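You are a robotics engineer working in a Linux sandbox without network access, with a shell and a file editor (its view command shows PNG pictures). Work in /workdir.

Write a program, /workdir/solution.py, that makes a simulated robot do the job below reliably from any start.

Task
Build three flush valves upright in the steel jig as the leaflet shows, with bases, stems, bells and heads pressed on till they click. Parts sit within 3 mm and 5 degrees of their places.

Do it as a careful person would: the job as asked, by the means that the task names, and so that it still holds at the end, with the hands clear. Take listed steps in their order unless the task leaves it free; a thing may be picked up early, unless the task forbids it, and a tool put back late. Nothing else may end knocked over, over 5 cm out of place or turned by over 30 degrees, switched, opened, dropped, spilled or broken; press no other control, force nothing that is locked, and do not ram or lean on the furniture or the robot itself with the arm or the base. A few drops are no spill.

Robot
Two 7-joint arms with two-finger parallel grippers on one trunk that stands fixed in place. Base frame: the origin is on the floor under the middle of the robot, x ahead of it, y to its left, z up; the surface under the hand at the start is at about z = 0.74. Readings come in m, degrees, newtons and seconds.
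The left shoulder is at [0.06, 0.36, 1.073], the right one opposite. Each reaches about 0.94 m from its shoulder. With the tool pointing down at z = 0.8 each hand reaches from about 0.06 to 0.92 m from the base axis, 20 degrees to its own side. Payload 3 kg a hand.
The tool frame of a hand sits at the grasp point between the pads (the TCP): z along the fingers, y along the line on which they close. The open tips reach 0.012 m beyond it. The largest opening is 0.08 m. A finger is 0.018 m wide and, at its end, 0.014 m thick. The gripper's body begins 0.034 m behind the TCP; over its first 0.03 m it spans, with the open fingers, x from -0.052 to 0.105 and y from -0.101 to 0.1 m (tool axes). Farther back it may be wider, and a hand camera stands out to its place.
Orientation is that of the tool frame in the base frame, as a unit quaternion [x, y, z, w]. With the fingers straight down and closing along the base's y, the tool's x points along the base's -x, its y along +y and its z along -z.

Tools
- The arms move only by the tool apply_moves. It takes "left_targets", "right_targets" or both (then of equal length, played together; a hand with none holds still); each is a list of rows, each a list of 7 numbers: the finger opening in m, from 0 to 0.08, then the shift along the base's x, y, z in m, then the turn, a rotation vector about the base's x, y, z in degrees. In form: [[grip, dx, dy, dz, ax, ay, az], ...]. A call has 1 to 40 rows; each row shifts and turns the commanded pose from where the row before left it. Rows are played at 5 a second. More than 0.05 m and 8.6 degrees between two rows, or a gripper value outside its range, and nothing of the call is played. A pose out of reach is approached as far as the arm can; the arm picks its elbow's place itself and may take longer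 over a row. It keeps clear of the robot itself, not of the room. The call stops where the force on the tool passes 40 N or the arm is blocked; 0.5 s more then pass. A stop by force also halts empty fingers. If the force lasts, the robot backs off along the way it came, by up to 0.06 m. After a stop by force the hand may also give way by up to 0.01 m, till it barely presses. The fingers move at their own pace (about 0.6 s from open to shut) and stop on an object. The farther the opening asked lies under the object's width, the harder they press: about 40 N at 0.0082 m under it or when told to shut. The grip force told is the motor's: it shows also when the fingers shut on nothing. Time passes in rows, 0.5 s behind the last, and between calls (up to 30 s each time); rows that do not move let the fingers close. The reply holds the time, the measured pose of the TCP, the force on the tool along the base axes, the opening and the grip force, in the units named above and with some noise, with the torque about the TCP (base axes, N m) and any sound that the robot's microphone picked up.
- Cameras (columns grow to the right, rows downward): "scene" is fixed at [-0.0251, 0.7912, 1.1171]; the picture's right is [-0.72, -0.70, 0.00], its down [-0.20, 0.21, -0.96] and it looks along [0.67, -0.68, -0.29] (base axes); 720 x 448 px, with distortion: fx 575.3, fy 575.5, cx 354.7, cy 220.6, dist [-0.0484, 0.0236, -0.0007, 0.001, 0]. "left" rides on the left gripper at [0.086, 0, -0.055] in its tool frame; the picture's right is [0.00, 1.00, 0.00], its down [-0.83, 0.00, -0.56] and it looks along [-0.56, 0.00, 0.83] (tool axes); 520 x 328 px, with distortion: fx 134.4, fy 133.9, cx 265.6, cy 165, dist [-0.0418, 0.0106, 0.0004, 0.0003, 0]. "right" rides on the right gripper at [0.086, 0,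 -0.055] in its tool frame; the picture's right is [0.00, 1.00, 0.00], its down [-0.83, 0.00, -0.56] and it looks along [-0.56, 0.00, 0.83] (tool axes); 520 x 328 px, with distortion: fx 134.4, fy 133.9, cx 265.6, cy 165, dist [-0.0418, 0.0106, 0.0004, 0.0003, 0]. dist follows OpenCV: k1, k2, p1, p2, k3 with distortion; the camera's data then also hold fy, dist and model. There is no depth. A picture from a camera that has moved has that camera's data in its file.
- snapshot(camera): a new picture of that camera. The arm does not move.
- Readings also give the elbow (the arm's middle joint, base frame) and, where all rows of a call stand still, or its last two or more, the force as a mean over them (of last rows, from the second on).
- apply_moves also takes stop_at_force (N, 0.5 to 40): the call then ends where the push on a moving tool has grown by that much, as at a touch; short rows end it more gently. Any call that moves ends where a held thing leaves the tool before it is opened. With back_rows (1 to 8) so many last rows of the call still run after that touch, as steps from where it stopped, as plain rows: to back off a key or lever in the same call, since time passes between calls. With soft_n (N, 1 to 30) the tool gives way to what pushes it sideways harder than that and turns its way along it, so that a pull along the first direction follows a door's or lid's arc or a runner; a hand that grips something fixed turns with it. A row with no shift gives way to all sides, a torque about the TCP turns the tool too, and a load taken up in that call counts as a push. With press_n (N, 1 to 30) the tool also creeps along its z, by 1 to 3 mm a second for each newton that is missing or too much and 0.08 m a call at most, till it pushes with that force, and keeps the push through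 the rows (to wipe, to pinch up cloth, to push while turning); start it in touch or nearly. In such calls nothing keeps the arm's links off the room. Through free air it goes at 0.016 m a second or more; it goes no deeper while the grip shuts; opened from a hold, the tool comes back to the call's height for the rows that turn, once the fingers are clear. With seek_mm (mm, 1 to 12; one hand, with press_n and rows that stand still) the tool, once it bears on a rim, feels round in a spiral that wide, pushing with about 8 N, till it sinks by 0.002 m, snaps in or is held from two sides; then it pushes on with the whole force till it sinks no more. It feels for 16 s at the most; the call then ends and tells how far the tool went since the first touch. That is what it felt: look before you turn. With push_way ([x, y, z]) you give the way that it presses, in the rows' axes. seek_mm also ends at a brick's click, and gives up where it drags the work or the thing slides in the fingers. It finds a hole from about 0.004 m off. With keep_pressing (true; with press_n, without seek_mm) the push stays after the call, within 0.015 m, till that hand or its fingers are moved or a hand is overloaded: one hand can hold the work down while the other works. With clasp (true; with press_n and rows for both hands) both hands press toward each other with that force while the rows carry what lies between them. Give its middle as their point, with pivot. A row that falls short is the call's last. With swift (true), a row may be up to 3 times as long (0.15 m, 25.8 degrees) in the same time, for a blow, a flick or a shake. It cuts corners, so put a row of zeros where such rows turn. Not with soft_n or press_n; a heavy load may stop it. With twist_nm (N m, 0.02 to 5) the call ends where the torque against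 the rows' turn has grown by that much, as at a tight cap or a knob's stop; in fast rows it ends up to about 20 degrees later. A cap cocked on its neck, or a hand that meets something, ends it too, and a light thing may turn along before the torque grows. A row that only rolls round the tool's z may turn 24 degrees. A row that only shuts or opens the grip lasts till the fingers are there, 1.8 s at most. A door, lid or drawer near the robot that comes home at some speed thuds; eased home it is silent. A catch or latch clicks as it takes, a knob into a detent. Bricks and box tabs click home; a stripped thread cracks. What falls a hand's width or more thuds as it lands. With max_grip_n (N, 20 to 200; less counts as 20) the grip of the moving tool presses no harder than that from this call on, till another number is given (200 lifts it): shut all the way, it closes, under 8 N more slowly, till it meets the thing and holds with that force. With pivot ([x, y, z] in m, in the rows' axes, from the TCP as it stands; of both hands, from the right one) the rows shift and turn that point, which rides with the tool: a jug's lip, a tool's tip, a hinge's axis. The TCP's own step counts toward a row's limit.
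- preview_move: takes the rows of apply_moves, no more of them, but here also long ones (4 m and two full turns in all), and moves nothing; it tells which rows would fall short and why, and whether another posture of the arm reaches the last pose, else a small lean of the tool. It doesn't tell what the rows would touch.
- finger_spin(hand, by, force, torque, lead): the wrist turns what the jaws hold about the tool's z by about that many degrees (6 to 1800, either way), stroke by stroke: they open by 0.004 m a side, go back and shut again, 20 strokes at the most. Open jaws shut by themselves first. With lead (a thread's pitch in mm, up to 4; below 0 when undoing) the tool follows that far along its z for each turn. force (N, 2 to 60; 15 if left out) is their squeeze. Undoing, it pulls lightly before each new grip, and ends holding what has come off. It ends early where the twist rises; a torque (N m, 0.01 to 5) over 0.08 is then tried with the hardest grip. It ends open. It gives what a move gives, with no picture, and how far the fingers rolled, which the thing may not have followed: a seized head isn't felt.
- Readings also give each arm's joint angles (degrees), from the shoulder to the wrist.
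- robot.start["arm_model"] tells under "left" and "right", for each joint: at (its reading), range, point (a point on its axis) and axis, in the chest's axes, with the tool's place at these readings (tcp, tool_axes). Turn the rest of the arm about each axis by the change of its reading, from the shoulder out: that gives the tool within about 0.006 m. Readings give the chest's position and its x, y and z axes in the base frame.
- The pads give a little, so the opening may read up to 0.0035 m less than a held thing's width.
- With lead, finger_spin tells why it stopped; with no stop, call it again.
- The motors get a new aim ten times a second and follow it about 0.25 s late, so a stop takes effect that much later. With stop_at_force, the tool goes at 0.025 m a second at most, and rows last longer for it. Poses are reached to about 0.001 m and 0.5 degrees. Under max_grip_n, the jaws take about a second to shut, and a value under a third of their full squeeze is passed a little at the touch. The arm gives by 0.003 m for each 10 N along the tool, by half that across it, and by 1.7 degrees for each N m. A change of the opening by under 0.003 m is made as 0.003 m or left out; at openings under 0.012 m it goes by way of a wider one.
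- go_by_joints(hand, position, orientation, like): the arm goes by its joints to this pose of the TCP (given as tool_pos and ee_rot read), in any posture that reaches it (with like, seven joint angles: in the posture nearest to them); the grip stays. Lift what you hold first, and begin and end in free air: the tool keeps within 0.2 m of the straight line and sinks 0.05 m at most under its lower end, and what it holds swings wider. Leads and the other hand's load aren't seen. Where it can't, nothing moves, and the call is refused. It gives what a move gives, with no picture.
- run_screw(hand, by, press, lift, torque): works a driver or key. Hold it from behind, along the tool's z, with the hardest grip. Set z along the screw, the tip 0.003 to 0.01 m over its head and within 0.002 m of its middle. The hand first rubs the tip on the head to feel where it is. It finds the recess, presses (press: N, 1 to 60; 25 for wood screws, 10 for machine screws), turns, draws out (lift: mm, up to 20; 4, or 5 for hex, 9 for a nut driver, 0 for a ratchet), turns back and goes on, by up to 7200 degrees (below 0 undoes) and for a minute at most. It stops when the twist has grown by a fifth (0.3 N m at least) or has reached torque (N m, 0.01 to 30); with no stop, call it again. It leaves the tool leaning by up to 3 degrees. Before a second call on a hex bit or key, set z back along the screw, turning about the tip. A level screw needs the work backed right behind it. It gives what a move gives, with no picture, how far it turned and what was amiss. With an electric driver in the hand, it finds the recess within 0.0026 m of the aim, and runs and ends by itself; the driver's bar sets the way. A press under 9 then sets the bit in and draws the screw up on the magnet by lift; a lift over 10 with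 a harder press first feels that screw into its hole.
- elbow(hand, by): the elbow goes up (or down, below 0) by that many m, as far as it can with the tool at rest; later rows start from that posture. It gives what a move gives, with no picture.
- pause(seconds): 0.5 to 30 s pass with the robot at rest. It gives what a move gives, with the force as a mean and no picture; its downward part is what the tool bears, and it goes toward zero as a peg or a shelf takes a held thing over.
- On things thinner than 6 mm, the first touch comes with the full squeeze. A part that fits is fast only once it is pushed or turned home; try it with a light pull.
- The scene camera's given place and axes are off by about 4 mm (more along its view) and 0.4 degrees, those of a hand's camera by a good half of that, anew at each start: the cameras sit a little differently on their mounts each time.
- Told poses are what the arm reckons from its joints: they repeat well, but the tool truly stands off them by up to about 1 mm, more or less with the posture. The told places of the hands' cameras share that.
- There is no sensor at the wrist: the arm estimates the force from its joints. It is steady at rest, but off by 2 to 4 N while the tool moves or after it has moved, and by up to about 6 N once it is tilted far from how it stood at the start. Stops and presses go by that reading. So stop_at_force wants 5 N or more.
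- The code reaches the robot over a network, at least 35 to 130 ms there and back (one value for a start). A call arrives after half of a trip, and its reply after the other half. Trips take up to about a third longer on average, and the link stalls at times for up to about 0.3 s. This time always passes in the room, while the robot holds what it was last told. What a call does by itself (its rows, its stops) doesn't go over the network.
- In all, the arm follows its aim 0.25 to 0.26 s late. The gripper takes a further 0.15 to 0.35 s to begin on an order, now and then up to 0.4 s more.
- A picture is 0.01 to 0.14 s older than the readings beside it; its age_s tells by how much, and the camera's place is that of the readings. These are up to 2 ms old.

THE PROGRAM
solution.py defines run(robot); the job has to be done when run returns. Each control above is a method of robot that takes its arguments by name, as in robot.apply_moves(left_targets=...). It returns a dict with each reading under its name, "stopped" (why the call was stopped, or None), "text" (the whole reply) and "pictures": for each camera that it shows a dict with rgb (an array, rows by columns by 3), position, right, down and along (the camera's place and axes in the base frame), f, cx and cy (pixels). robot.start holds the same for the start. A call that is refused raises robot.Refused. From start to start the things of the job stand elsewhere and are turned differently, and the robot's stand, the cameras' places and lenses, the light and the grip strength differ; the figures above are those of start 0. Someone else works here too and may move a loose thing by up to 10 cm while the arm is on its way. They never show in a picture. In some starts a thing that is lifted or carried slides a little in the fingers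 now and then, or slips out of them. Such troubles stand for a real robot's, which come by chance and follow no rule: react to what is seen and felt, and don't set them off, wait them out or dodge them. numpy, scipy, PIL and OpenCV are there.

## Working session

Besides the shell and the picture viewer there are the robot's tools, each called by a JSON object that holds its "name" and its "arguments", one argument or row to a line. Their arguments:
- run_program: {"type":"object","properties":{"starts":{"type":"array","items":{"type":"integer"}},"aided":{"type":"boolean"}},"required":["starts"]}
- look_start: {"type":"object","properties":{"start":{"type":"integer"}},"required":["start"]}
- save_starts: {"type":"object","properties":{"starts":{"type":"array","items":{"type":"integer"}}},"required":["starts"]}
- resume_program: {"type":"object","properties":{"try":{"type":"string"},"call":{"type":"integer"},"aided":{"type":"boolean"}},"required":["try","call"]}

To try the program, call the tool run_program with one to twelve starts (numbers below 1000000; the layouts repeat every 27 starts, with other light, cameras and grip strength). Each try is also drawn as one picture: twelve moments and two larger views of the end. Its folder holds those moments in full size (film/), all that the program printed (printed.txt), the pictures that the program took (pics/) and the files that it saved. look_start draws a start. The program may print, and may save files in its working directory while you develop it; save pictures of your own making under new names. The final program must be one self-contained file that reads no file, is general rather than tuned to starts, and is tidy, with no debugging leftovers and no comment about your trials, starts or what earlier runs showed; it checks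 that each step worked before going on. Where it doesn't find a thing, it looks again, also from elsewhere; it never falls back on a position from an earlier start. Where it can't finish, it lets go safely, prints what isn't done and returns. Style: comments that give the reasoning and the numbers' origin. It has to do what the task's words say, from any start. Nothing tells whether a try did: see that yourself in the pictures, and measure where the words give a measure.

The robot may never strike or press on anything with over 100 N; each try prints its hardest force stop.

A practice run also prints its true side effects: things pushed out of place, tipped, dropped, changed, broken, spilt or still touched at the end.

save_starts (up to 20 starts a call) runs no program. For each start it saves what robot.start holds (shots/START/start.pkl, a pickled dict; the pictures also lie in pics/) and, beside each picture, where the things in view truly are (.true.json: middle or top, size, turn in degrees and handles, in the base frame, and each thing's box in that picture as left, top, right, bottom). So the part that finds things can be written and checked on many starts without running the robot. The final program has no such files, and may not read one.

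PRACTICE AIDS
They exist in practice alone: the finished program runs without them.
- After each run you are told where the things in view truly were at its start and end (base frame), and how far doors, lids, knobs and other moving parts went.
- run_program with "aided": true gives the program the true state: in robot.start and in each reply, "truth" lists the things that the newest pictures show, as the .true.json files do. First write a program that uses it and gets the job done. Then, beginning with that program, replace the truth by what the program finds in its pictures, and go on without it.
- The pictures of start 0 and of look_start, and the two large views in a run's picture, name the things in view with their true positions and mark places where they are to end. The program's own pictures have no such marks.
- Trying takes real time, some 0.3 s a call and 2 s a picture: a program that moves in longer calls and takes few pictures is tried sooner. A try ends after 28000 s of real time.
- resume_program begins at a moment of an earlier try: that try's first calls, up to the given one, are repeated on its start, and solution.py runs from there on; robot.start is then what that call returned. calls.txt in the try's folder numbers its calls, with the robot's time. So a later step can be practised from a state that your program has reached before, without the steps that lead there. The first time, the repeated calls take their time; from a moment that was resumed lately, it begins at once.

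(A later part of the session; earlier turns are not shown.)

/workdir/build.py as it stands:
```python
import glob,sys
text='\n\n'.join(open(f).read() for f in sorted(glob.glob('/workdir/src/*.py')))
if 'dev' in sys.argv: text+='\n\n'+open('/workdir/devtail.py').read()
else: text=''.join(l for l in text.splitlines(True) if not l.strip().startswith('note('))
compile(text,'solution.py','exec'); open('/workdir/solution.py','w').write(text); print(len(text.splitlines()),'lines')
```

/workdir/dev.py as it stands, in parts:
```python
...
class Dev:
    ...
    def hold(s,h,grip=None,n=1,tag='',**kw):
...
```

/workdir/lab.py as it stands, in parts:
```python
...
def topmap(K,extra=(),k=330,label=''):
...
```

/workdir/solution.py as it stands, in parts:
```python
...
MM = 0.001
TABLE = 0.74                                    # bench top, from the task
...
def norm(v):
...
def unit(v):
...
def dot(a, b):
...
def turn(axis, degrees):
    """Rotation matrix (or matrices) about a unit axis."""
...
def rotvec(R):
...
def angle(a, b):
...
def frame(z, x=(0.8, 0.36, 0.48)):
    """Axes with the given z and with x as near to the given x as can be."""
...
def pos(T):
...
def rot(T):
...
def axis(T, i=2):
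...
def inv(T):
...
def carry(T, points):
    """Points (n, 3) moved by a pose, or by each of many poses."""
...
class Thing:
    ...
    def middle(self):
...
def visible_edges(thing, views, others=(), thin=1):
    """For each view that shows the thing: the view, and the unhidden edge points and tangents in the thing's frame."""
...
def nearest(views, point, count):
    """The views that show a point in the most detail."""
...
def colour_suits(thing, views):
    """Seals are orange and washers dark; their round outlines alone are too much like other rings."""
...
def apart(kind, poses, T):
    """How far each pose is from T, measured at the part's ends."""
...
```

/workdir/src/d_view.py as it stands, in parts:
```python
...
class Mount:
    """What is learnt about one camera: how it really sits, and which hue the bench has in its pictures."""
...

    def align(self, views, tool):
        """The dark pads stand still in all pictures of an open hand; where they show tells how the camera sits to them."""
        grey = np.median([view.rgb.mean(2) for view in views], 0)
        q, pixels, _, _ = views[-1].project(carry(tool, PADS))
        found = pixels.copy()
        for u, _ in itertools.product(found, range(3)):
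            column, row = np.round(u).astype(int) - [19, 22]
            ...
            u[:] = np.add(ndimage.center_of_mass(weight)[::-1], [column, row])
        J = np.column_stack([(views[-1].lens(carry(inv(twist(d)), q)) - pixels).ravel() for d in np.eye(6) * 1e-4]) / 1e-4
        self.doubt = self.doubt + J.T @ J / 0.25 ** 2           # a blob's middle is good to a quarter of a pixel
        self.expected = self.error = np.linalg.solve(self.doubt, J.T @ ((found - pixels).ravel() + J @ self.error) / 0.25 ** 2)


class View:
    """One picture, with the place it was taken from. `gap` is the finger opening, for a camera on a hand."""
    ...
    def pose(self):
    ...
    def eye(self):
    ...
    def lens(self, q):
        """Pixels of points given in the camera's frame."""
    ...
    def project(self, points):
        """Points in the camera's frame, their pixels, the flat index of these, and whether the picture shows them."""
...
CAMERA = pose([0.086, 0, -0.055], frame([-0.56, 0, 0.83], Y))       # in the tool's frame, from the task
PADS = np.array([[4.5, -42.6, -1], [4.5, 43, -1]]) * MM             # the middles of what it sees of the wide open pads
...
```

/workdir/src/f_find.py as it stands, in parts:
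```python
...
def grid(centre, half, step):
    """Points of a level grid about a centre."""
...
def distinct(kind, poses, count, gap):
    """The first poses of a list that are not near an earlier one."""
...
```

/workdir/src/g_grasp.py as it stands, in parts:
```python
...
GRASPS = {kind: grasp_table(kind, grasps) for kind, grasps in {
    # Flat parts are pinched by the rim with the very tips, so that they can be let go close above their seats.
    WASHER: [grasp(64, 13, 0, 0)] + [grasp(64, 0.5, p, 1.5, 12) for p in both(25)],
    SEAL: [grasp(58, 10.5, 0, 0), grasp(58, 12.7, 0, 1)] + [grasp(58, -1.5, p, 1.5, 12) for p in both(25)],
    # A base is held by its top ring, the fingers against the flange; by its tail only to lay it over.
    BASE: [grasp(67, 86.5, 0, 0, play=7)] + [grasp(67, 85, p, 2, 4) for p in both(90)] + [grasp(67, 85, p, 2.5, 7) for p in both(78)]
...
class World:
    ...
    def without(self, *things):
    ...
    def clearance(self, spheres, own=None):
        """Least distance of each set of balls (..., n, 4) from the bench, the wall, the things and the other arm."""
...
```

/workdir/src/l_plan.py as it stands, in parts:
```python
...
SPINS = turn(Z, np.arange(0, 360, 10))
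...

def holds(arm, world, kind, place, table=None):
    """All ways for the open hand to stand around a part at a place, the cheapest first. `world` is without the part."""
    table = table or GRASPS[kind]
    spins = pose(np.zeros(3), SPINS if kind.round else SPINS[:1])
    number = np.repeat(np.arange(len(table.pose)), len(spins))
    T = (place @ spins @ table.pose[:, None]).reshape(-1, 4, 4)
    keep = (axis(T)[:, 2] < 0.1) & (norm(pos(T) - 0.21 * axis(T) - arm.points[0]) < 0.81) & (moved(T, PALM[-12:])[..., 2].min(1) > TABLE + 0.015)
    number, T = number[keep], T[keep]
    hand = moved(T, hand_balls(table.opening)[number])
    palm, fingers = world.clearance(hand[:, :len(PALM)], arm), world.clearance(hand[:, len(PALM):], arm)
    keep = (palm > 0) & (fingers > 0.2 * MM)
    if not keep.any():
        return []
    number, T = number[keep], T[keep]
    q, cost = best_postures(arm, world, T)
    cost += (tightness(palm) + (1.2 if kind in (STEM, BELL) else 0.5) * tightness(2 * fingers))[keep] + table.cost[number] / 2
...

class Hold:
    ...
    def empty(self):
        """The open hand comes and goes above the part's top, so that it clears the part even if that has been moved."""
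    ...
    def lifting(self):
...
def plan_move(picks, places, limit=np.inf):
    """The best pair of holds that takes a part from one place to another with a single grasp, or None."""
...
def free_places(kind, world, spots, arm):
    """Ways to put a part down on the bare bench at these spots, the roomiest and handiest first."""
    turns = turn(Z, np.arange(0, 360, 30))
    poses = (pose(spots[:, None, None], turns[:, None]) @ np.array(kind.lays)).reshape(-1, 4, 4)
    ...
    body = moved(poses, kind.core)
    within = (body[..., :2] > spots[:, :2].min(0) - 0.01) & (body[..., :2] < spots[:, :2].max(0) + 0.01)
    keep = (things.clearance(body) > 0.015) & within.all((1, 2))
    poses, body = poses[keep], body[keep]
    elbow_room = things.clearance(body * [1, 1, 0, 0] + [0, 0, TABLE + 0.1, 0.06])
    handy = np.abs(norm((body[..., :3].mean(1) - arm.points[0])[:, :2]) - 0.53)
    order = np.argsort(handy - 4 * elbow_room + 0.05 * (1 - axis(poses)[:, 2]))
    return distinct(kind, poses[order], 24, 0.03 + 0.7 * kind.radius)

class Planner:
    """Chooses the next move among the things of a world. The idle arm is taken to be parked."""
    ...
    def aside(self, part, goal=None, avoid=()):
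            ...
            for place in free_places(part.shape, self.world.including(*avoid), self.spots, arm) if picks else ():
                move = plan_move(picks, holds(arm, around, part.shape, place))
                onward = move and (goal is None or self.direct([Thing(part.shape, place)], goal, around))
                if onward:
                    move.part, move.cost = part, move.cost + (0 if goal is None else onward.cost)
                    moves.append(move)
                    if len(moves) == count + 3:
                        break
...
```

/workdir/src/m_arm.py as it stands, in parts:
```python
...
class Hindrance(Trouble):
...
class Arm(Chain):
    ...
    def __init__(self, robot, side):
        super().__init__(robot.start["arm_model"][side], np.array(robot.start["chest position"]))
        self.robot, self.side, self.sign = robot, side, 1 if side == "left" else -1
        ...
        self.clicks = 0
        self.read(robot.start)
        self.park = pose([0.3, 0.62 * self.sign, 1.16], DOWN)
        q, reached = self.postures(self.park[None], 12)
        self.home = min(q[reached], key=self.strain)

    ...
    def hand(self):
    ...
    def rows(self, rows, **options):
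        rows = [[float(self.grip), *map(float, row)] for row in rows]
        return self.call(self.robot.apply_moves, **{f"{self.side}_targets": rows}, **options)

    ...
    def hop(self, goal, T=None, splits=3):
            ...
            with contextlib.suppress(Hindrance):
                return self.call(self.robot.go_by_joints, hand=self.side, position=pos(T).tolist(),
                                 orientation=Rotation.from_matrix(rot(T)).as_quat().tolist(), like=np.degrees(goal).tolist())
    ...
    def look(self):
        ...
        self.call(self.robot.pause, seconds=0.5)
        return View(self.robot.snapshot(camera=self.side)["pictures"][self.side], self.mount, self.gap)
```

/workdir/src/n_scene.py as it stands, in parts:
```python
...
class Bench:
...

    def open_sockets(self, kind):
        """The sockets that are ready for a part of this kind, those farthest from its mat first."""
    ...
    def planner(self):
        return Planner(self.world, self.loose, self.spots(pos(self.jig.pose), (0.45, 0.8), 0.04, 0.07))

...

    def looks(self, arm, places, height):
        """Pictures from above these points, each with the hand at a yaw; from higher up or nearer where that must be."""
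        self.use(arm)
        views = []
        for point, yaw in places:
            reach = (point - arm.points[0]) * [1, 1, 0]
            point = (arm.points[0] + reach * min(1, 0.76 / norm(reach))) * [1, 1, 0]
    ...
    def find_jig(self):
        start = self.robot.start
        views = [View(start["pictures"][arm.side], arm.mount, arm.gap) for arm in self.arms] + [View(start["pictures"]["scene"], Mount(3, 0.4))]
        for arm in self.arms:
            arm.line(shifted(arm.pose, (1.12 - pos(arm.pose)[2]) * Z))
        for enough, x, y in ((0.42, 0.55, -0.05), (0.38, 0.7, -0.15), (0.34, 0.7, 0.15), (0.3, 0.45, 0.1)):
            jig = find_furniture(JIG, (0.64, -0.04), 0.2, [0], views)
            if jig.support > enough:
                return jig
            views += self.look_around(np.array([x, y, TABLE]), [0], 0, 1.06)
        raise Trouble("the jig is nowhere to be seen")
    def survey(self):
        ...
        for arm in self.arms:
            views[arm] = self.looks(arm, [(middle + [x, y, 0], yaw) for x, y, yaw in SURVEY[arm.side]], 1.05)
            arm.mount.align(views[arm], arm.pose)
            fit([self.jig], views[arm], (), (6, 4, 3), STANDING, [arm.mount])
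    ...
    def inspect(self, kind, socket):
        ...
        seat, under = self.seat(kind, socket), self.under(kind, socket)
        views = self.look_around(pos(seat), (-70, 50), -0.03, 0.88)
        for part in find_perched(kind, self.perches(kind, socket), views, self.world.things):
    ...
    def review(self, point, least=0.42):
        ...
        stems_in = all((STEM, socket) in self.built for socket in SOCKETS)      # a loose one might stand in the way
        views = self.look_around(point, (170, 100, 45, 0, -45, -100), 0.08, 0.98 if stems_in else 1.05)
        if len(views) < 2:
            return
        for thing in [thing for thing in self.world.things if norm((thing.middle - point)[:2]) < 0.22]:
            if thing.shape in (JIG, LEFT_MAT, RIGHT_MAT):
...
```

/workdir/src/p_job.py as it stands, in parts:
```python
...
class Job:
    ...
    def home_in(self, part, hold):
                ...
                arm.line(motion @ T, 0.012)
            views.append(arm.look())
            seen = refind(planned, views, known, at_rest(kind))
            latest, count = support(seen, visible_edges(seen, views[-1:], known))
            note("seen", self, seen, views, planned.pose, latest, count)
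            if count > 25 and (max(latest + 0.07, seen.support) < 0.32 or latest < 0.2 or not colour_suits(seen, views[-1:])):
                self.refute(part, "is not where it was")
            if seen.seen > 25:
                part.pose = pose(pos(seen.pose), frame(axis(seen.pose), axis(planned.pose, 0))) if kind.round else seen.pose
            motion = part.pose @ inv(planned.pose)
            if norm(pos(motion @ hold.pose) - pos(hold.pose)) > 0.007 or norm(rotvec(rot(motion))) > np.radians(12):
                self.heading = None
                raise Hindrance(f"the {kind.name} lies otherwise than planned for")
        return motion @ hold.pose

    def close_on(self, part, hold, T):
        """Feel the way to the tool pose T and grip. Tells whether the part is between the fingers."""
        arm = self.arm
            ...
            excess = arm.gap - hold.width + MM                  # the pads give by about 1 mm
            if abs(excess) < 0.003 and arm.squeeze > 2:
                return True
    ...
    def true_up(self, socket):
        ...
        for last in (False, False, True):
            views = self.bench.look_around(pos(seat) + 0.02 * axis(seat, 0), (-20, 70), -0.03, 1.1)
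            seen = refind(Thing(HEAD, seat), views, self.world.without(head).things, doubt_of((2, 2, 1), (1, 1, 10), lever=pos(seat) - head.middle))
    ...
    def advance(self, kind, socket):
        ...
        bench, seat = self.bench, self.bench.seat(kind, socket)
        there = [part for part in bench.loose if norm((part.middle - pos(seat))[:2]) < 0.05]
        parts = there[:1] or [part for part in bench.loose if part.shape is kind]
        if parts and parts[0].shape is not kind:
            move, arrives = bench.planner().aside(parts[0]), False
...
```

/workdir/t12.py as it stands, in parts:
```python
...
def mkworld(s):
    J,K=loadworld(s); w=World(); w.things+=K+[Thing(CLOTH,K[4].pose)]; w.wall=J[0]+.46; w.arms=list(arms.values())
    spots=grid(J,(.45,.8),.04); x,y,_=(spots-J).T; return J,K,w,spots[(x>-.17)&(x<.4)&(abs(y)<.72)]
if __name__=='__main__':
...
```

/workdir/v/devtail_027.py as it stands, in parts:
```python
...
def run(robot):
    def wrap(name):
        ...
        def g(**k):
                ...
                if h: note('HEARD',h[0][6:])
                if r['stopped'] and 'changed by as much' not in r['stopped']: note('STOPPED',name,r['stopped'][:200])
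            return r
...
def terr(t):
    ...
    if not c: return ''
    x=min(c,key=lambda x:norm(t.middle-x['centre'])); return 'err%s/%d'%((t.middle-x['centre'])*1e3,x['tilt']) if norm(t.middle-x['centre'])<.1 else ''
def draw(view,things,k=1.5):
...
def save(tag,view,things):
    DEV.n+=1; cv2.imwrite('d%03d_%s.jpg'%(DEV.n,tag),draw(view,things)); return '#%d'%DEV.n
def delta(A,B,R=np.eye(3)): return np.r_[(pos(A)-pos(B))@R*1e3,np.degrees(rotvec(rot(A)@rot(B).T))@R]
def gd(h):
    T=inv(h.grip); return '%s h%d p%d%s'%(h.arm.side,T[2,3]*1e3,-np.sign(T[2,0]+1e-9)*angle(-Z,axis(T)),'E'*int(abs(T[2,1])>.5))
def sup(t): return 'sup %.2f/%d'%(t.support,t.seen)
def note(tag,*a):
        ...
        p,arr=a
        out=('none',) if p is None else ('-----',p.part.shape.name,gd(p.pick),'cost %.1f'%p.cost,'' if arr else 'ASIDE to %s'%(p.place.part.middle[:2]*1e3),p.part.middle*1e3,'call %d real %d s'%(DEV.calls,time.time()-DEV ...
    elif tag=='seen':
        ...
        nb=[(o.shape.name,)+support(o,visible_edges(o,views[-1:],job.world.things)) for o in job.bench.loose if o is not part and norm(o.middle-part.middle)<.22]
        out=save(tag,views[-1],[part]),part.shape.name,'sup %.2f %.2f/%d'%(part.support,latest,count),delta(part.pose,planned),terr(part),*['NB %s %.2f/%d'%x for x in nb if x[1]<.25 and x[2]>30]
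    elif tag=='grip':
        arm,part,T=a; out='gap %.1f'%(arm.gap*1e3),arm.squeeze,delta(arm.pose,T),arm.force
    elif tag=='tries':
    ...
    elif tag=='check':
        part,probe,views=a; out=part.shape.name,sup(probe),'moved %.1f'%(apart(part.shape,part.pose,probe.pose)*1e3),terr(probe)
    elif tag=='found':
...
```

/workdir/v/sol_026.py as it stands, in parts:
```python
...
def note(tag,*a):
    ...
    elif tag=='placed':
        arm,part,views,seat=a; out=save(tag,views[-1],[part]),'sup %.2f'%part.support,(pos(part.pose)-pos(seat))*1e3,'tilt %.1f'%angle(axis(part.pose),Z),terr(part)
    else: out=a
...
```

```bash
cd /workdir && python - <<'EOF'
def sub(f,a,b,n=1):
    s=open(f).read(); assert s.count(a)>=1,(f,a); open(f,'w').write(s.replace(a,b,n))
f='src/d_view.py'
sub(f,'''    def align(self, views, tool):
        """The dark pads stand still in all pictures of an open hand; where they show tells how the camera sits to them."""
        grey = np.median([view.rgb.mean(2) for view in views], 0)
        q, pixels, _, _ = views[-1].project(carry(tool, PADS))
        found = pixels.copy()
''','''    def align(self, views, pads):
        """The dark pads stand still in all pictures of an open hand. How far they show from where they should,
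        at `pads` in the camera's frame, tells how the camera sits to the fingers."""
        grey, pixels = np.median([view.rgb.mean(2) for view in views], 0), views[0].lens(pads)
        found = pixels.copy()
''')
sub(f,'(views[-1].lens(carry(inv(twist(d)), q)) - pixels)','(views[0].lens(carry(inv(twist(d)), pads)) - pixels)')
sub(f,'J.T @ ((found - pixels).ravel() + J @ self.error) / 0.25 ** 2','J.T @ (found - pixels).ravel() / 0.25 ** 2')
f='src/m_arm.py'
sub(f,'''        self.read(robot.start)
''','''        self.read(robot.start)
        self.first_view = View(robot.start["pictures"][side], self.mount, self.gap)
        self.pads = carry(inv(self.first_view.told) @ self.pose, PADS)
''')
f='src/n_scene.py'
sub(f,'''        start = self.robot.start
        views = [View(start["pictures"][arm.side], arm.mount, arm.gap) for arm in self.arms] + [View(start["pictures"]["scene"], Mount(3, 0.4))]
''','''        views = [arm.first_view for arm in self.arms] + [View(self.robot.start["pictures"]["scene"], Mount(3, 0.4))]
''')
sub(f,'arm.mount.align(views[arm], arm.pose)','arm.mount.align(views[arm], arm.pads)')
sub(f,'''    def looks(self, arm, places, height):
        """Pictures from above these points, each with the hand at a yaw; from higher up or nearer where that must be."""
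        self.use(arm)
        views = []
        for point, yaw in places:
''','''    def looks(self, arm, places, height):
        """Pictures from above these points, each with the hand at a yaw; from higher up or nearer where that must be."""
        self.use(arm)
        for point, yaw in places:
''')
sub(f,'''                views.append(arm.look())
        return views

    def look_around(self, point, yaws, distance, height):
        """Pictures of a point from several sides, by the arm that is at work if it is about as near as the other."""
        arm = min(self.arms, key=lambda arm: norm(arm.points[0] - point) + 0.25 * arm.parked)
        return self.looks(arm, [(point - distance * turn(Z, yaw) @ X, yaw) for yaw in yaws], height)
''','''                yield arm.look()

    def look_around(self, point, distance, height, count=2, yaws=(-60, 50, 0, 110, -120, 170)):
        """Pictures of a point from several sides, by the arm that is at work if it is about as near as the other."""
        arm = min(self.arms, key=lambda arm: norm(arm.points[0] - point) + 0.12 * arm.parked)
        views = list(itertools.islice(self.looks(arm, [(point - distance * turn(Z, yaw) @ X, yaw) for yaw in yaws], height), count))
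        if len(views) < 2:
            raise Hindrance("the hand finds no place to look from")
        return views
''')
sub(f,"views += self.look_around(np.array([x, y, TABLE]), [0], 0, 1.06)","views += self.look_around(np.array([x, y, TABLE]), 0.05, 1.06)")
sub(f,"views[arm] = self.looks(arm, [(middle + [x, y, 0], yaw) for x, y, yaw in SURVEY[arm.side]], 1.05)","views[arm] = list(self.looks(arm, [(middle + [x, y, 0], yaw) for x, y, yaw in SURVEY[arm.side]], 1.05))")
sub(f,"self.look_around(pos(seat), (-70, 50), -0.03, 0.88)","self.look_around(pos(seat), -0.03, 0.88)")
sub(f,'''        views = self.look_around(point, (170, 100, 45, 0, -45, -100), 0.08, 0.98 if stems_in else 1.05)
        if len(views) < 2:
            return
''','''        try:
            views = self.look_around(point, 0.08, 0.98 if stems_in else 1.05, 6, (170, 100, 45, 0, -45, -100))
        except Hindrance:
            return
''')
f='src/p_job.py'
sub(f,"self.bench.look_around(pos(seat) + 0.02 * axis(seat, 0), (-20, 70), -0.03, 1.1)","self.bench.look_around(pos(seat) + 0.02 * axis(seat, 0), -0.03, 1.1)")
sub(f,"if abs(excess) < 0.003 and arm.squeeze > 2:","if -0.004 < excess < 0.003 and arm.squeeze > 2:")
s=open(f).read()
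a=s.index('            if count > 25 and (max(latest'); b=s.index('        return motion @ hold.pose')
s=s[:a]+'''            if seen.seen > 25:
                part.pose = pose(pos(seen.pose), frame(axis(seen.pose), axis(planned.pose, 0))) if kind.round else seen.pose
            motion = part.pose @ inv(planned.pose)
            astray = norm(pos(motion @ hold.pose) - pos(hold.pose)) > 0.007 or norm(rotvec(rot(motion))) > np.radians(12)
            if count > 25 and (latest < 0.25 or seen.support < (0.45 if astray else 0.3) or not colour_suits(seen, views[-1:])):
                self.refute(part, "is not where it was")
            if astray:
                self.heading = None
                raise Hindrance(f"the {kind.name} lies otherwise than planned for")
'''+s[b:]
open(f,'w').write(s)
sub(f,'''        there = [part for part in bench.loose if norm((part.middle - pos(seat))[:2]) < 0.05]
        parts = there[:1] or [part for part in bench.loose if part.shape is kind]
''','''        for part in bench.lying_at(seat):
            if part.shape is kind and not SEATS[kind].fit:      # a ring may have fallen home by itself
                bench.remove(part)
                bench.inspect(kind, socket)
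        if (kind, socket) in bench.built:
            return True
        parts = bench.lying_at(seat) or [part for part in bench.loose if part.shape is kind]
''')
sub('src/n_scene.py','''    def open_sockets(self''','''    def lying_at(self, seat):
        """The loose part that lies on this socket, as a list of one or none."""
        return [part for part in self.loose if norm((part.middle - pos(seat))[:2]) < 0.05][:1]

    def open_sockets(self''')
EOF
cat > devtail.py <<'EOF'
import time, pickle
np.set_printoptions(precision=1,suppress=True,linewidth=220)
DEV=SimpleNamespace(t0=time.time(),n=0,truth=[],clock=0,log=open('log.txt','w'),calls=0,reply={},tries='',bench=None)
_run=run
_bi=Bench.__init__
def _binit(self,robot): _bi(self,robot); DEV.bench=self
Bench.__init__=_binit
def run(robot):
    def wrap(name):
        f=getattr(robot,name)
        def g(**k):
            DEV.calls+=1
            try: r=f(**k)
            except robot.Refused as e: DEV.calls-=1; note('REFUSED',name,str(e)[:100],np.array(k.get('position',0))*1e3,np.array(k.get('like',0))); raise
            t=r.get('truth')
            if t: DEV.truth=t['things'] if isinstance(t,dict) else t
            if name!='snapshot': DEV.reply=r; DEV.clock=r.get('clock',0)
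            h=[x for x in r['text'].split('\n') if 'heard' in x]
            if h: note('HEARD',name[:5],h[0][6:])
            if r['stopped'] and 'changed by as much' not in r['stopped']: note('STOPPED',name,r['stopped'][:200])
            return r
        setattr(robot,name,g)
    for n in('snapshot','apply_moves','go_by_joints','pause'): wrap(n)
    DEV.robot=robot
    try: _run(robot)
    except Exception:
        import traceback; print(traceback.format_exc()[-700:]); note('CRASH',traceback.format_exc())
    note('end','real %d s'%(time.time()-DEV.t0))
def terr(t):
    c=[x for x in DEV.truth if t.shape.name in x['name']]
    if not c: return ''
    x=min(c,key=lambda x:norm(t.middle-x['centre'])); return 'err%s/%d'%((t.middle-x['centre'])*1e3,x['tilt']) if norm(t.middle-x['centre'])<.1 else ''
def draw(view,things,k=1.5):
    im=cv2.resize(view.rgb[:,:,::-1],None,fx=k,fy=k,interpolation=cv2.INTER_CUBIC)
    for t in things:
        for v,p,tg in visible_edges(t,[view],things+[a.hand for a in DEV.bench.arms if a.held]):
            P=carry(t.pose,p);o,s,*_=view.measure(P,tg@rot(t.pose).T,2*MM)
            for u,oo,ss in zip(view.project(P)[1],o,s):
                cv2.circle(im,tuple(np.round(((u+.5)*k-.5)*16).astype(int)),12,(0,255,0) if abs(oo)<1 and ss>1.2 else (0,0,255),-1,cv2.LINE_AA,4)
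    return im
def state(views=(),things=(),**more):
    b=DEV.bench; T=lambda t:(t.shape.name,t.pose)
    return dict(world=[T(t) for t in b.world.things],loose=[T(t) for t in b.loose],things=[T(t) for t in things],truth=DEV.truth,call=DEV.calls,
      arms={a.side:dict(q=a.q,pose=a.pose,gap=a.gap,held=a.held and T(a.held),error=a.mount.error,expected=a.mount.expected,doubt=a.mount.doubt,bench=np.median(a.mount.bench)) for a in b.arms},
      views=[dict(told=v.told,focal=v.focal,centre=v.centre,dist=v.dist,png=cv2.imencode('.png',v.rgb)[1],open=np.packbits(v.open),error=v.mount.error,bench=np.median(v.mount.bench)) for v in views],**more)
def save(tag,views,things,show=-1,**more):
    DEV.n+=1; cv2.imwrite('d%03d_%s.jpg'%(DEV.n,tag),draw(views[show],things)); pickle.dump(state(views,things,**more),open('s%03d.pkl'%DEV.n,'wb')); return '#%d'%DEV.n
def delta(A,B,R=np.eye(3)): return np.r_[(pos(A)-pos(B))@R*1e3,np.degrees(rotvec(rot(A)@rot(B).T))@R]
def gd(h):
    T=inv(h.grip); return '%s h%d p%d%s'%(h.arm.side,T[2,3]*1e3,-np.sign(T[2,0]+1e-9)*angle(-Z,axis(T)),'E'*int(abs(T[2,1])>.5))
def sup(t): return 'sup %.2f/%d'%(t.support,t.seen)
def unspun(t,ref): return pose(pos(t.pose),frame(axis(t.pose),axis(ref,0))) if t.shape.round else t.pose
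def note(tag,*a):
    if tag=='survey':
        b=a[0]; out=[(t.shape.name,round(float(t.support),2)) for t in b.loose if t.support<.5],len(b.loose),'jig',pos(b.jig.pose)[:2]*1e3,*[(x.mount.error-x.mount.expected)*[1e3,1e3,1e3,57,57,57] for x in b.arms]
    elif tag=='plan':
        p,arr=a; pickle.dump(state(),open('plan%04d.pkl'%DEV.calls,'wb'))
        out=('none',) if p is None else ('-----',p.part.shape.name,gd(p.pick),'cost %.1f'%p.cost,'' if arr else 'ASIDE to %s'%(p.place.part.middle[:2]*1e3),p.part.middle*1e3,'call %d real %d s'%(DEV.calls,time.time()-DEV.t0))
    elif tag=='seen':
        job,part,views,planned,latest,count=a
        out=save(tag,views,[part],prior=planned),part.shape.name,'sup %.2f %.2f/%d'%(part.support,latest,count),delta(unspun(part,planned),planned),terr(part),DEV.tries
    elif tag=='grip':
        arm,part,T=a; out='gap %.1f'%(arm.gap*1e3),arm.squeeze,delta(arm.pose,T),arm.force
    elif tag=='tries':
        p,t=a; best=max(t,key=lambda x:x.support-min(.07,5*apart(p.shape,x.pose,p.pose)))
        alt=[x for x in t if apart(x.shape,x.pose,best.pose)>.002 and (x is t[0] or x.support>best.support-.04)]
        DEV.tries=' '.join('%s%.2f@%d'%('*'*(x is t[0]),x.support,apart(x.shape,x.pose,best.pose)*1e3) for x in alt[:3]); return
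    elif tag=='held':
        arm,part,views=a; out=save(tag,views,[part],prior=arm.part.pose),part.shape.name,sup(part),delta(inv(arm.pose)@unspun(part,arm.part.pose),arm.held.pose),terr(part),DEV.tries,'W'*(len(views)-1)
    elif tag=='sight':
        arm,seen,part,views,shift=a; out=sup(seen),shift[:2]*1e3,terr(seen),'| held',delta(inv(arm.pose)@part.pose,arm.held.pose),terr(part),*[(v.mount.error-v.mount.expected)[:3]*1e3 for v in views[1:]]
    elif tag in('above','touch','press'):
        arm,seat=a; P=arm.pose@arm.held.pose; out=arm.held.shape.name,(pos(P)-pos(seat))*1e3,'F',arm.force,'STOP' if DEV.reply['stopped'] else ''
    elif tag=='placed':
        arm,part,views,seat=a; out=save(tag,views,[part],prior=seat),part.shape.name,sup(part),delta(unspun(part,seat),seat),terr(part)
    elif tag=='inspect':
        part,views,off=a; out=save(tag,views,[part]),part.shape.name,sup(part),off*1e3,'tilt %.1f'%angle(axis(part.pose),Z),terr(part)
    elif tag=='head':
        part,views,seat=a; out=save(tag,views,[part]),sup(part),delta(part.pose,seat),terr(part),DEV.tries
    elif tag=='post':
        arm,h=a; out=('parked',) if arm.parked else ('dist %d'%(norm(pos(arm.pose@CAMERA)-pos(h.part.pose))*1e3),'along %.2f'%dot(unit(pos(arm.pose@CAMERA)-pos(h.part.pose)),axis(h.pose,1)))
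    elif tag=='furniture':
        t,probe=a; out=t.shape.name,sup(probe),delta(probe.pose,t.pose)[[0,1,5]]
    elif tag=='check':
        part,probe,views=a
        if probe.support>.5 and apart(part.shape,part.pose,probe.pose)<.003: return
        out=part.shape.name,sup(probe),'moved %.1f'%(apart(part.shape,part.pose,probe.pose)*1e3),terr(probe)
    elif tag=='found':
        part,views=a; v=nearest(views,part.middle,1) or views; out=save(tag,views,[part],views.index(v[0])),part.shape.name,sup(part),part.middle*1e3,'tilt %d'%angle(axis(part.pose),Z),terr(part)
    elif tag=='trouble':
        job,t=a; pickle.dump(state(),open('trouble%04d.pkl'%DEV.calls,'wb')); out='TROUBLE',t,'call',DEV.calls,pos(job.arm.pose)*1e3
    else: out=a
    print('%d'%DEV.clock,tag,*out,file=DEV.log,flush=True)
EOF
python build.py dev && python -m pyflakes solution.py 2>&1 | head; grep -h "grip gap" runs/02[67]*/log.txt | awk '{print int($4)}' | sort -n | uniq -c | tr '\n' ';'
```

```text
2029 lines
python3.13: No module named pyflakes
      2 22;      3 23;      4 24;      1 30;     11 31;      7 52;      1 53;      9 56;      7 57;      1 61;      1 62;     14 63;      4 65;     24 66;      2 67;      1 70;      2 71;
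```

```bash
cd /workdir && export OMP_NUM_THREADS=1 OPENBLAS_NUM_THREADS=1 && cat > names.py <<'EOF'
import ast,builtins,sys,re
src=open('solution.py').read(); t=ast.parse(src)
stored={n.id for n in ast.walk(t) if isinstance(n,ast.Name) and isinstance(n.ctx,ast.Store)}|{n.name for n in ast.walk(t) if isinstance(n,(ast.FunctionDef,ast.ClassDef))}|{n.arg for n in ast.walk(t) if isinstance(n,ast.arg)}|{(a.asname or a.name) for n in ast.walk(t) if isinstance(n,(ast.Import,ast.ImportFrom)) for a in n.names}|{n.name for n in ast.walk(t) if isinstance(n,ast.ExceptHandler)}
used={n.id for n in ast.walk(t) if isinstance(n,ast.Name) and isinstance(n.ctx,ast.Load)}|{n.attr for n in ast.walk(t) if isinstance(n,ast.Attribute)}
print('undefined',{n.id for n in ast.walk(t) if isinstance(n,ast.Name)}-stored-set(dir(builtins))); print('unused',stored-used-{None,'_'})
EOF
python names.py; (python t12.py 9 15 > v/o1.txt &  python t12.py 0 23 > v/o2.txt; wait); cat v/o1.txt v/o2.txt
```

```text
undefined set()
unused {'face'}
== 9 | washer r0.4(h13,0) l0.5(h13,0) l0.6(h13,0) 0s | base l3.8(h86,-78) l0.5(h86,0) l0.5(h86,0) 0s | seal r0.3(h10,0) l0.6(h10,0) l0.4(h10,0) 0s | stem r0.7(h214,0) r2.9(h60,-75) [stem r2.1(h43,105) ->[-0.06 -0.59]] r1.0(h73,59) 10s | bell r0.7(h75,-82) r2.6(h89,-75) r0.6(h76,-75) 1s | head r0.7(h17,0) r0.8(h17,0) r1.0(h17,0) 1s 
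== 15 | washer l1.0(h13,0) l0.3(h13,0) l0.4(h13,0) 0s | base l0.8(h86,0) l0.4(h86,0) l0.4(h86,0) 0s | seal l0.8(h10,0) l0.4(h10,0) l0.4(h10,0) 0s | stem r1.4(h120,59) r3.0(h74,-75) NONE 3s | bell r1.1(h75,-89) r2.1(h88,-82) r0.7(h75,-82) 2s | head l1.0(h17,0) r1.8(h17,20) r1.0(h17,0) 1s 
== 0 | washer l0.5(h13,0) l0.6(h13,0) l0.7(h13,0) 0s | base l0.4(h86,0) l0.2(h86,0) l0.3(h86,0) 0s | seal l0.5(h10,0) l0.3(h10,0) l0.8(h10,0) 0s | stem r0.8(h214,0) r2.9(h58,-89) r1.8(h156,75) 6s | bell r1.2(h75,-82) r1.8(h89,-75) r0.5(h76,-75) 4s | head l0.6(h17,0) r0.9(h17,0) r0.7(h17,0) 0s 
== 23 | washer r0.7(h13,0) l1.0(h13,0) l0.5(h13,0) 0s | base l4.1(h86,-78) l0.7(h86,0) l0.3(h86,0) 0s | seal l2.2(h9,24) l0.7(h10,0) l0.4(h10,0) 0s | stem r1.1(h120,59) [stem r3.7(h56,-89E) ->[-0.13 -0.58]] r1.2(h120,59) [bell r0.3(h94,0) ->[-0.13  0.04]] [bell r0.3(h94,0) ->[-0.13 -0.68]] r3.9(h103,75) 14s | bell l1.1(h76,-75) r1.9(h75,-89) r1.0(h76,-75) 1s | head l1.0(h17,0) r0.9(h17,0) r0.6(h17,0) 0s 
```

```bash
cd /workdir && export OMP_NUM_THREADS=1 OPENBLAS_NUM_THREADS=1 && grep -E "plan|TROUBLE" runs/027_start15/log.txt | grep -A3 stem | cut -c1-150 | head -14; cat > t17.py <<'EOF'
from t12 import *
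J,K,w,spots=mkworld(15)
loose=[k for k in K if isinstance(k.shape,Kind)]
for k in loose:
    if k.shape in(STEM,BELL): print(k.shape.name,k.middle,axis(k.pose))
print(J)
cv2.imwrite('v/a.png',topmap(K,k=600))
EOF
python t17.py
```

```text
422 plan ----- stem right h120 p59 cost 1.3  [ 831.3 -162.8  865.3] call 340 real 561 s
466 plan ----- stem right h103 p-74 cost 2.6  [ 877.3 -398.6  763.3] call 373 real 628 s
545 plan ----- stem right h40 p-119 cost 6.4 ASIDE to [ 991.2 -379.1] [ 933.  -203.6  767.7] call 439 real 771 s
568 trouble TROUBLE move refused: it found no way there; nothing moved call 457 [ 880.8 -329.9  922.2]
571 trouble TROUBLE move refused: it found no way there; nothing moved call 461 [ 881.7 -330.4  991.6]
572 trouble TROUBLE move refused: it found no way there; nothing moved call 464 [ 881.8 -330.4 1012.1]
bell [ 0.7176 -0.4479  0.7768] [-0.0884  0.9955 -0.0338]
bell [ 0.7188 -0.2599  0.806 ] [0.0011 0.0087 1.    ]
bell [ 0.7188 -0.1623  0.8054] [0.0033 0.0017 1.    ]
stem [ 0.878  -0.3987  0.7621] [-0.8869 -0.4515 -0.0977]
stem [ 0.8313 -0.1626  0.8639] [ 0.0111 -0.0017  0.9999]
stem [ 0.9332 -0.204   0.765 ] [ 0.3681  0.929  -0.039 ]
[0.7397 0.0612 0.74  ]
```

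View /workdir/v/a.png

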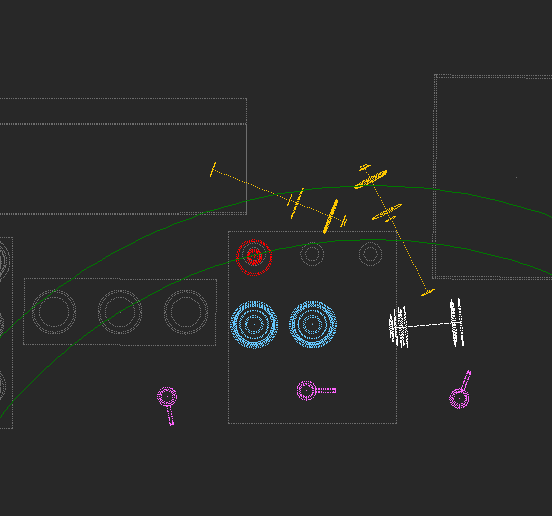

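```bash
cd /workdir && export OMP_NUM_THREADS=1 OPENBLAS_NUM_THREADS=1 && cat > t17.py <<'EOF'
from t12 import *
J,K,w,spots=mkworld(15)
loose=[k for k in K if isinstance(k.shape,Kind)]
S=[k for k in loose if k.shape is STEM]
for kind in (WASHER,BASE,SEAL):
    for k,y in zip([k for k in loose if k.shape is kind],SOCKETS): k.pose=K[0].pose@pose(np.array([0,y,SEAT[kind]])*MM); loose.remove(k)
for k,y in zip(S[:2],SOCKETS): k.pose=K[0].pose@pose(np.array([0,y,69])*MM); loose.remove(k)
part=S[2]; P=Planner(w,loose,spots); arm=arms['right']
def show(h):
    T=inv(h.grip); return 'h%d p%d%s el%d c%.1f q4=%d'%(T[2,3]*1e3,-np.sign(T[2,0]+1e-9)*angle(-Z,axis(T)),'E'*int(abs(T[2,1])>.5),90-angle(-Z,axis(h.pose)),h.cost,np.degrees(h.q[3]))
H=holds(arm,P.world.without(part),STEM,part.pose); print(len(H))
for h in H[:20]: print(show(h),h.empty and round(h.empty.cost,1),h.lifting and (round(h.lifting.cost,1),np.round(pos(np.array(h.lifting.poses))-pos(h.pose),2).tolist()))
picks=P.picks(arm,P.world,part)
for pl in free_places(STEM,P.world,spots,arm):
    hs=holds(arm,P.world.without(part),STEM,pl); same=[h for h in hs if h.number in {p.number for p in picks}]
    print(np.round(carry(pl,STEM.middle[None])[0,:2],2),len(same),[round(h.to_put,1) for h in same[:2]],bool(plan_move(picks,hs)),end='; ')
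EOF
python t17.py
```

```text
2
h56 p-89E el69 c1.9 q4=41 0.0 (np.float64(1.5), [[0.0, 0.0, 0.01], [-0.02, -0.06, 0.01], [-0.02, -0.06, 0.16]])
h56 p-89E el69 c1.9 q4=41 0.0 (np.float64(0.8), [[0.0, 0.0, 0.01], [-0.02, -0.06, 0.01], [-0.02, -0.06, 0.16]])
[ 1.   -0.33] 0 [] False; [0.85 0.  ] 0 [] False; [0.85 0.04] 0 [] False; [ 1.   -0.29] 0 [] False; [ 0.99 -0.38] 0 [] False; [ 1.05 -0.28] 0 [] False; [ 1.03 -0.38] 0 [] False; [0.71 0.58] 0 [] False; [0.71 0.58] 0 [] False; [ 1.06 -0.33] 0 [] False; [0.66 0.65] 0 [] False; [0.66 0.63] 0 [] False; [0.68 0.65] 0 [] False; [1.   0.37] 0 [] False; [0.68 0.63] 0 [] False; [ 1.13 -0.28] 0 [] False; [0.93 0.48] 0 [] False; [ 1.13 -0.16] 0 [] False; [ 1.13 -0.16] 0 [] False; [0.83 0.58] 0 [] False; [0.94 0.47] 0 [] False; [0.98 0.39] 0 [] False; [0.82 0.59] 0 [] False; [0.76 0.65] 0 [] False; 
```

```bash
cd /workdir && export OMP_NUM_THREADS=1 OPENBLAS_NUM_THREADS=1 && python - <<'EOF'
def sub(f,a,b,n=1):
    s=open(f).read(); assert s.count(a)>=1,(f,a); open(f,'w').write(s.replace(a,b,n))
f='src/l_plan.py'
sub(f,'''def holds(arm, world, kind, place, table=None):
    """All ways for the open hand to stand around a part at a place, the cheapest first. `world` is without the part."""
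    table = table or GRASPS[kind]
    spins = pose(np.zeros(3), SPINS if kind.round else SPINS[:1])
    number = np.repeat(np.arange(len(table.pose)), len(spins))
    T = (place @ spins @ table.pose[:, None]).reshape(-1, 4, 4)
''','''def holds(arm, world, kind, place, table=None, like=None):
    """All ways for the open hand to stand around a part at a place, the cheapest first. `world` is without the part.

    With `like`, only the grasps that these other holds use are tried."""
    table = table or GRASPS[kind]
    spins = pose(np.zeros(3), SPINS if kind.round else SPINS[:1])
    number = np.arange(len(table.pose)) if like is None else np.unique([hold.number for hold in like])
    number, T = np.repeat(number, len(spins)), (place @ spins @ table.pose[number, None]).reshape(-1, 4, 4)
''')
sub(f,'''    number, T = number[keep], T[keep]
    hand = moved''','''    if not keep.any():
        return []
    number, T = number[keep], T[keep]
    hand = moved''')
sub(f,"return distinct(kind, poses[order], 24, 0.03 + 0.7 * kind.radius)","return distinct(kind, poses[order], 150, 0.02 + 0.3 * kind.radius)")
sub(f,"move = plan_move(picks, holds(arm, around, part.shape, place))","move = plan_move(picks, holds(arm, around, part.shape, place, like=picks))")
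sub(f,"if len(moves) == count + 3:","if len(moves) == count + 5:")
sub(f,"turns = turn(Z, np.arange(0, 360, 30))","turns = turn(Z, np.arange(0, 360, 15))")
sub('src/n_scene.py',"(0.45, 0.8), 0.04, 0.07))","(0.45, 0.8), 0.03, 0.055))")
sub('t12.py',"spots=grid(J,(.45,.8),.04); x,y,_=(spots-J).T; return J,K,w,spots[(x>-.17)&(x<.4)&(abs(y)<.72)]","spots=grid(J,(.45,.8),.03); x,y,_=(spots-J).T; return J,K,w,spots[(x>-.185)&(x<.405)&(abs(y)<.745)]")
EOF
(python t12.py stem 15 9 13 17 20 > v/o1.txt &  python t12.py stem 23 24 26 22 25 3 10 > v/o2.txt; wait); cat v/o1.txt v/o2.txt
```

```text
== 15 | stem r1.4(h120,59) r3.0(h74,-75) [stem r5.1(h56,-89E) ->[-0.1  -0.68]] r1.2(h120,59) 12s 
== 9 | stem r0.7(h214,0) r2.9(h60,-75) [stem r2.3(h43,105) ->[-0.15  0.04]] r1.2(h73,59) 21s 
== 13 | stem r1.1(h138,59) r1.4(h138,-89) [stem r2.9(h43,119) ->[-0.18  0.04]] l1.2(h120,-75) 18s 
== 17 | stem r1.1(h214,0) r0.9(h214,0) [stem r3.8(h56,-89E) ->[-0.18  0.04]] r1.1(h120,59) 14s 
== 20 | stem r0.7(h214,0) r1.2(h72,75) r2.0(h72,89) 5s 
== 23 | stem r1.1(h120,59) [stem r3.7(h56,-89E) ->[-0.18 -0.59]] r1.2(h120,59) [bell r0.3(h94,0) ->[-0.18  0.04]] [bell r0.2(h94,0) ->[-0.18 -0.62]] r3.9(h103,75) 18s 
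== 24 | stem r1.1(h214,0) r1.9(h157,75) [stem r2.4(h43,105) ->[-0.18  0.04]] r0.9(h73,59) 13s 
== 26 | stem r1.1(h138,59) r2.9(h58,-89) [stem r4.6(h56,-89E) ->[-0.13 -0.62]] r0.9(h73,59) 9s 
== 22 | stem l1.2(h120,59) r1.1(h214,0) r1.7(h72,-75) 4s 
== 25 | stem r1.0(h214,0) r1.2(h214,0) r1.0(h72,-75) 4s 
== 3 | stem r1.1(h58,75) r1.6(h138,89) r1.7(h72,75) 4s 
== 10 | stem r1.0(h214,0) r1.6(h72,75) r1.9(h120,75) 6s 
```

```bash
cd /workdir && export OMP_NUM_THREADS=1 OPENBLAS_NUM_THREADS=1 && python - <<'EOF'
def sub(f,a,b,n=1):
    s=open(f).read(); assert s.count(a)>=1,(f,a); open(f,'w').write(s.replace(a,b,n))
f='src/l_plan.py'
sub(f,'''    within = (body[..., :2] > spots[:, :2].min(0) - 0.01) & (body[..., :2] < spots[:, :2].max(0) + 0.01)
    keep = (things.clearance(body) > 0.015) & within.all((1, 2))
    poses, body = poses[keep], body[keep]
''','''    inside = np.minimum(body[..., :2] - spots[:, :2].min(0), spots[:, :2].max(0) - body[..., :2]).min((1, 2))
    keep = (things.clearance(body) > 0.015) & (inside > -0.01)
    poses, body = poses[keep], body[keep]
''')
sub(f,"    order = np.argsort(handy - 4 * elbow_room + 0.05 * (1 - axis(poses)[:, 2]))","    rolling = (1 - axis(poses)[:, 2]) * (0.05 + 3 * np.maximum(0.04 - inside[keep], 0))     # best not near the bench's edge\n    order = np.argsort(handy - 4 * elbow_room + rolling)")
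sub(f,"move.cost + (0 if goal is None else onward.cost)","move.cost + (0 if goal is None else onward.cost) + 0.2 * (len(moves) - count)")
sub(f,"if len(moves) == count + 5:","if len(moves) == count + 4:")
EOF
(python t12.py stem 15 9 13  > v/o1.txt &  python t12.py stem 23 17 26 > v/o2.txt; wait); cat v/o1.txt v/o2.txt; python build.py dev
```

```text
== 15 | stem r1.4(h120,59) r3.0(h74,-75) [stem r5.9(h56,-89E) ->[-0.1  -0.67]] r1.3(h120,-89) 11s 
== 9 | stem r0.7(h214,0) r2.9(h60,-75) [stem r2.3(h43,105) ->[-0.15  0.04]] r1.2(h73,59) 18s 
== 13 | stem r1.1(h138,59) r1.4(h138,-89) [stem r3.8(h43,-119) ->[-0.18  0.07]] r1.1(h120,-75) 15s 
== 23 | stem r1.1(h120,59) [stem r3.8(h118,105) ->[-0.14 -0.62]] r1.0(h120,-75) [bell r0.4(h94,0) ->[-0.18 -0.5 ]] [bell r0.3(h94,0) ->[-0.18 -0.11]] r3.9(h103,75) 17s 
== 17 | stem r1.1(h214,0) r0.9(h214,0) [stem r4.2(h56,-89E) ->[-0.15  0.01]] r1.3(h120,-89) 11s 
== 26 | stem r1.1(h138,59) r2.9(h58,-89) [stem r4.8(h56,-89E) ->[-0.13 -0.62]] r0.9(h73,59) 8s 
2034 lines
```

{"name": "run_program", "arguments": {
  "starts": [15,0],
  "aided": true
}}

```text
start 15: the program ran to its end; ended at 1381 s after 1008 calls; force stops 0; side effects: none; picture: runs/029_start15/film.png
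truly, at the start (base frame, m): outlet washer middle [0.617, 0.477, 0.759], turned -90.0 degrees; disc seal middle [0.719, 0.477, 0.76], turned -90.0 degrees; outlet washer middle [0.617, 0.38, 0.759], turned -90.0 degrees; disc seal middle [0.719, 0.38, 0.76], turned -90.0 degrees; outlet washer middle [0.617, 0.283, 0.759], turned -90.0 degrees; disc seal middle [0.719, 0.283, 0.76], turned -90.0 degrees; outlet base middle [0.825, 0.477, 0.787], turned -90.0 degrees; overflow stem middle [0.831, -0.163, 0.866], turned -90.0 degrees; valve bell middle [0.719, -0.163, 0.805], turned -90.0 degrees; lifting head middle [0.583, -0.02, 0.754], turned -170.0 degrees; outlet base middle [0.825, 0.38, 0.787], turned -65.0 degrees; overflow stem middle [0.934, -0.203, 0.764], turned 68.0 degrees; valve bell middle [0.719, -0.26, 0.805], turned -50.0 degrees; lifting head middle [0.609, -0.266, 0.76], turned -90.0 degrees; outlet base middle [0.825, 0.283, 0.787], turned -40.0 degrees; overflow stem middle [0.879, -0.398, 0.763], turned -153.0 degrees
truly, at the end (base frame, m): outlet washer middle [0.741, -0.05, 0.801], turned -99.0 degrees; disc seal middle [0.741, 0.06, 0.812], turned 171.0 degrees; disc seal middle [0.741, -0.051, 0.812], turned -90.0 degrees; disc seal middle [0.741, 0.172, 0.812], turned -112.0 degrees; outlet base middle [0.741, -0.05, 0.797], turned -151.0 degrees; overflow stem middle [0.741, 0.06, 0.928], turned -83.0 degrees; valve bell middle [0.741, 0.061, 0.89], turned -74.0 degrees; lifting head middle [0.741, 0.155, 1.034], turned -89.0 degrees; outlet base middle [0.741, 0.171, 0.797], turned -100.0 degrees; overflow stem middle [0.741, 0.172, 0.928], turned 104.0 degrees; valve bell middle [0.741, -0.05, 0.89], turned -51.0 degrees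; lifting head middle [0.74, 0.044, 1.034], turned -92.0 degrees; outlet base middle [0.741, 0.061, 0.797], turned -71.0 degrees; overflow stem middle [0.741, -0.051, 0.928], turned -84.0 degrees; valve bell middle [0.741, 0.171, 0.89], turned 170.0 degrees; lifting head middle [0.741, -0.067, 1.034], turned -90.0 degrees
Not this time: the washer has missed its seat.
Not this time: the washer did not come between the fingers.
Not this time: the washer did not come between the fingers.
Not this time: the washer did not come between the fingers.
Not this time: the stem lies otherwise than planned for.
Not this time: the stem lies otherwise than planned for.
Not this time: the stem lies otherwise than planned for.
Not this time: the stem lies otherwise than planned for.
Not this time: the stem lies otherwise than planned for.
Not this time: the stem lies otherwise than planned for.
Not this time: the stem lies otherwise than planned for.
All three valves are built.

start 0: the program ran to its end; ended at 1158 s after 868 calls; force stops 2, the hardest at 40 N; side effects: none; picture: runs/029_start0/film.png
truly, at the start (base frame, m): outlet washer middle [0.467, 0.427, 0.759], turned -90.0 degrees; disc seal middle [0.569, 0.427, 0.76], turned -90.0 degrees; outlet washer middle [0.467, 0.33, 0.759], turned -90.0 degrees; disc seal middle [0.569, 0.33, 0.76], turned -90.0 degrees; outlet washer middle [0.467, 0.233, 0.759], turned -90.0 degrees; disc seal middle [0.569, 0.233, 0.76], turned -90.0 degrees; outlet base middle [0.675, 0.427, 0.787], turned -90.0 degrees; overflow stem middle [0.689, -0.223, 0.866], turned -90.0 degrees; valve bell middle [0.576, -0.225, 0.805], turned -89.0 degrees; lifting head middle [0.44, -0.127, 0.754], turned 3.0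 degrees; outlet base middle [0.675, 0.33, 0.787], turned -65.0 degrees; overflow stem middle [0.715, -0.295, 0.768], turned 34.0 degrees; valve bell middle [0.578, -0.322, 0.805], turned -49.0 degrees; lifting head middle [0.396, -0.266, 0.758], turned 148.0 degrees; outlet base middle [0.675, 0.233, 0.787], turned -40.0 degrees; overflow stem middle [0.888, -0.385, 0.763], turned -92.0 degrees
truly, at the end (base frame, m): outlet washer middle [0.59, 0.12, 0.801], turned -62.0 degrees; disc seal middle [0.59, 0.119, 0.812], turned -102.0 degrees; outlet washer middle [0.59, 0.011, 0.801], turned -152.0 degrees; disc seal middle [0.589, 0.011, 0.812], turned -157.0 degrees; outlet washer middle [0.589, -0.1, 0.801], turned -168.0 degrees; disc seal middle [0.59, -0.1, 0.812], turned -76.0 degrees; outlet base middle [0.589, -0.1, 0.797], turned -160.0 degrees; overflow stem middle [0.59, 0.119, 0.928], turned -91.0 degrees; valve bell middle [0.576, -0.225, 0.805], turned -89.0 degrees; lifting head middle [0.44, -0.127, 0.754], turned 3.0 degrees; outlet base middle [0.59, 0.12, 0.797], turned -117.0 degrees; overflow stem middle [0.59, -0.1, 0.928], turned -71.0 degrees; valve bell middle [0.578, -0.322, 0.805], turned -49.0 degrees; lifting head middle [0.396, -0.266, 0.758], turned 148.0 degrees; outlet base middle [0.59, 0.011, 0.797], turned -84.0 degrees; overflow stem middle [0.589, 0.011, 0.928], turned -152.0 degrees
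Not this time: the washer has missed its seat.
Not this time: the washer did not come between the fingers.
Not this time: the washer did not come between the fingers.
Not this time: a move was stopped (stopped in row 1 (left hand): the force on the tool passed its limit at 40 N (the readings are from after the stop); the commanded pose is now the measured one).
Not this time: the washer slipped out of the fingers.
Not this time: the washer did not come between the fingers.
Not this time: the washer has missed its seat.
Not this time: the washer did not come between the fingers.
Not this time: a move was stopped (stopped in row 2 (right hand): the force on the tool passed its limit at 40 N (the readings are from after the stop); the commanded pose is now the measured one).
Not this time: there is no free way for the arm.
While clearing up: there is no free way for the arm.
While clearing up: there is no free way for the arm.
While clearing up: there is no free way for the arm.
Giving up: the hand can't be freed.
Valve 1 from the left lacks its bell, head.
Valve 2 from the left lacks its bell, head.
Valve 3 from the left lacks its bell, head.
```

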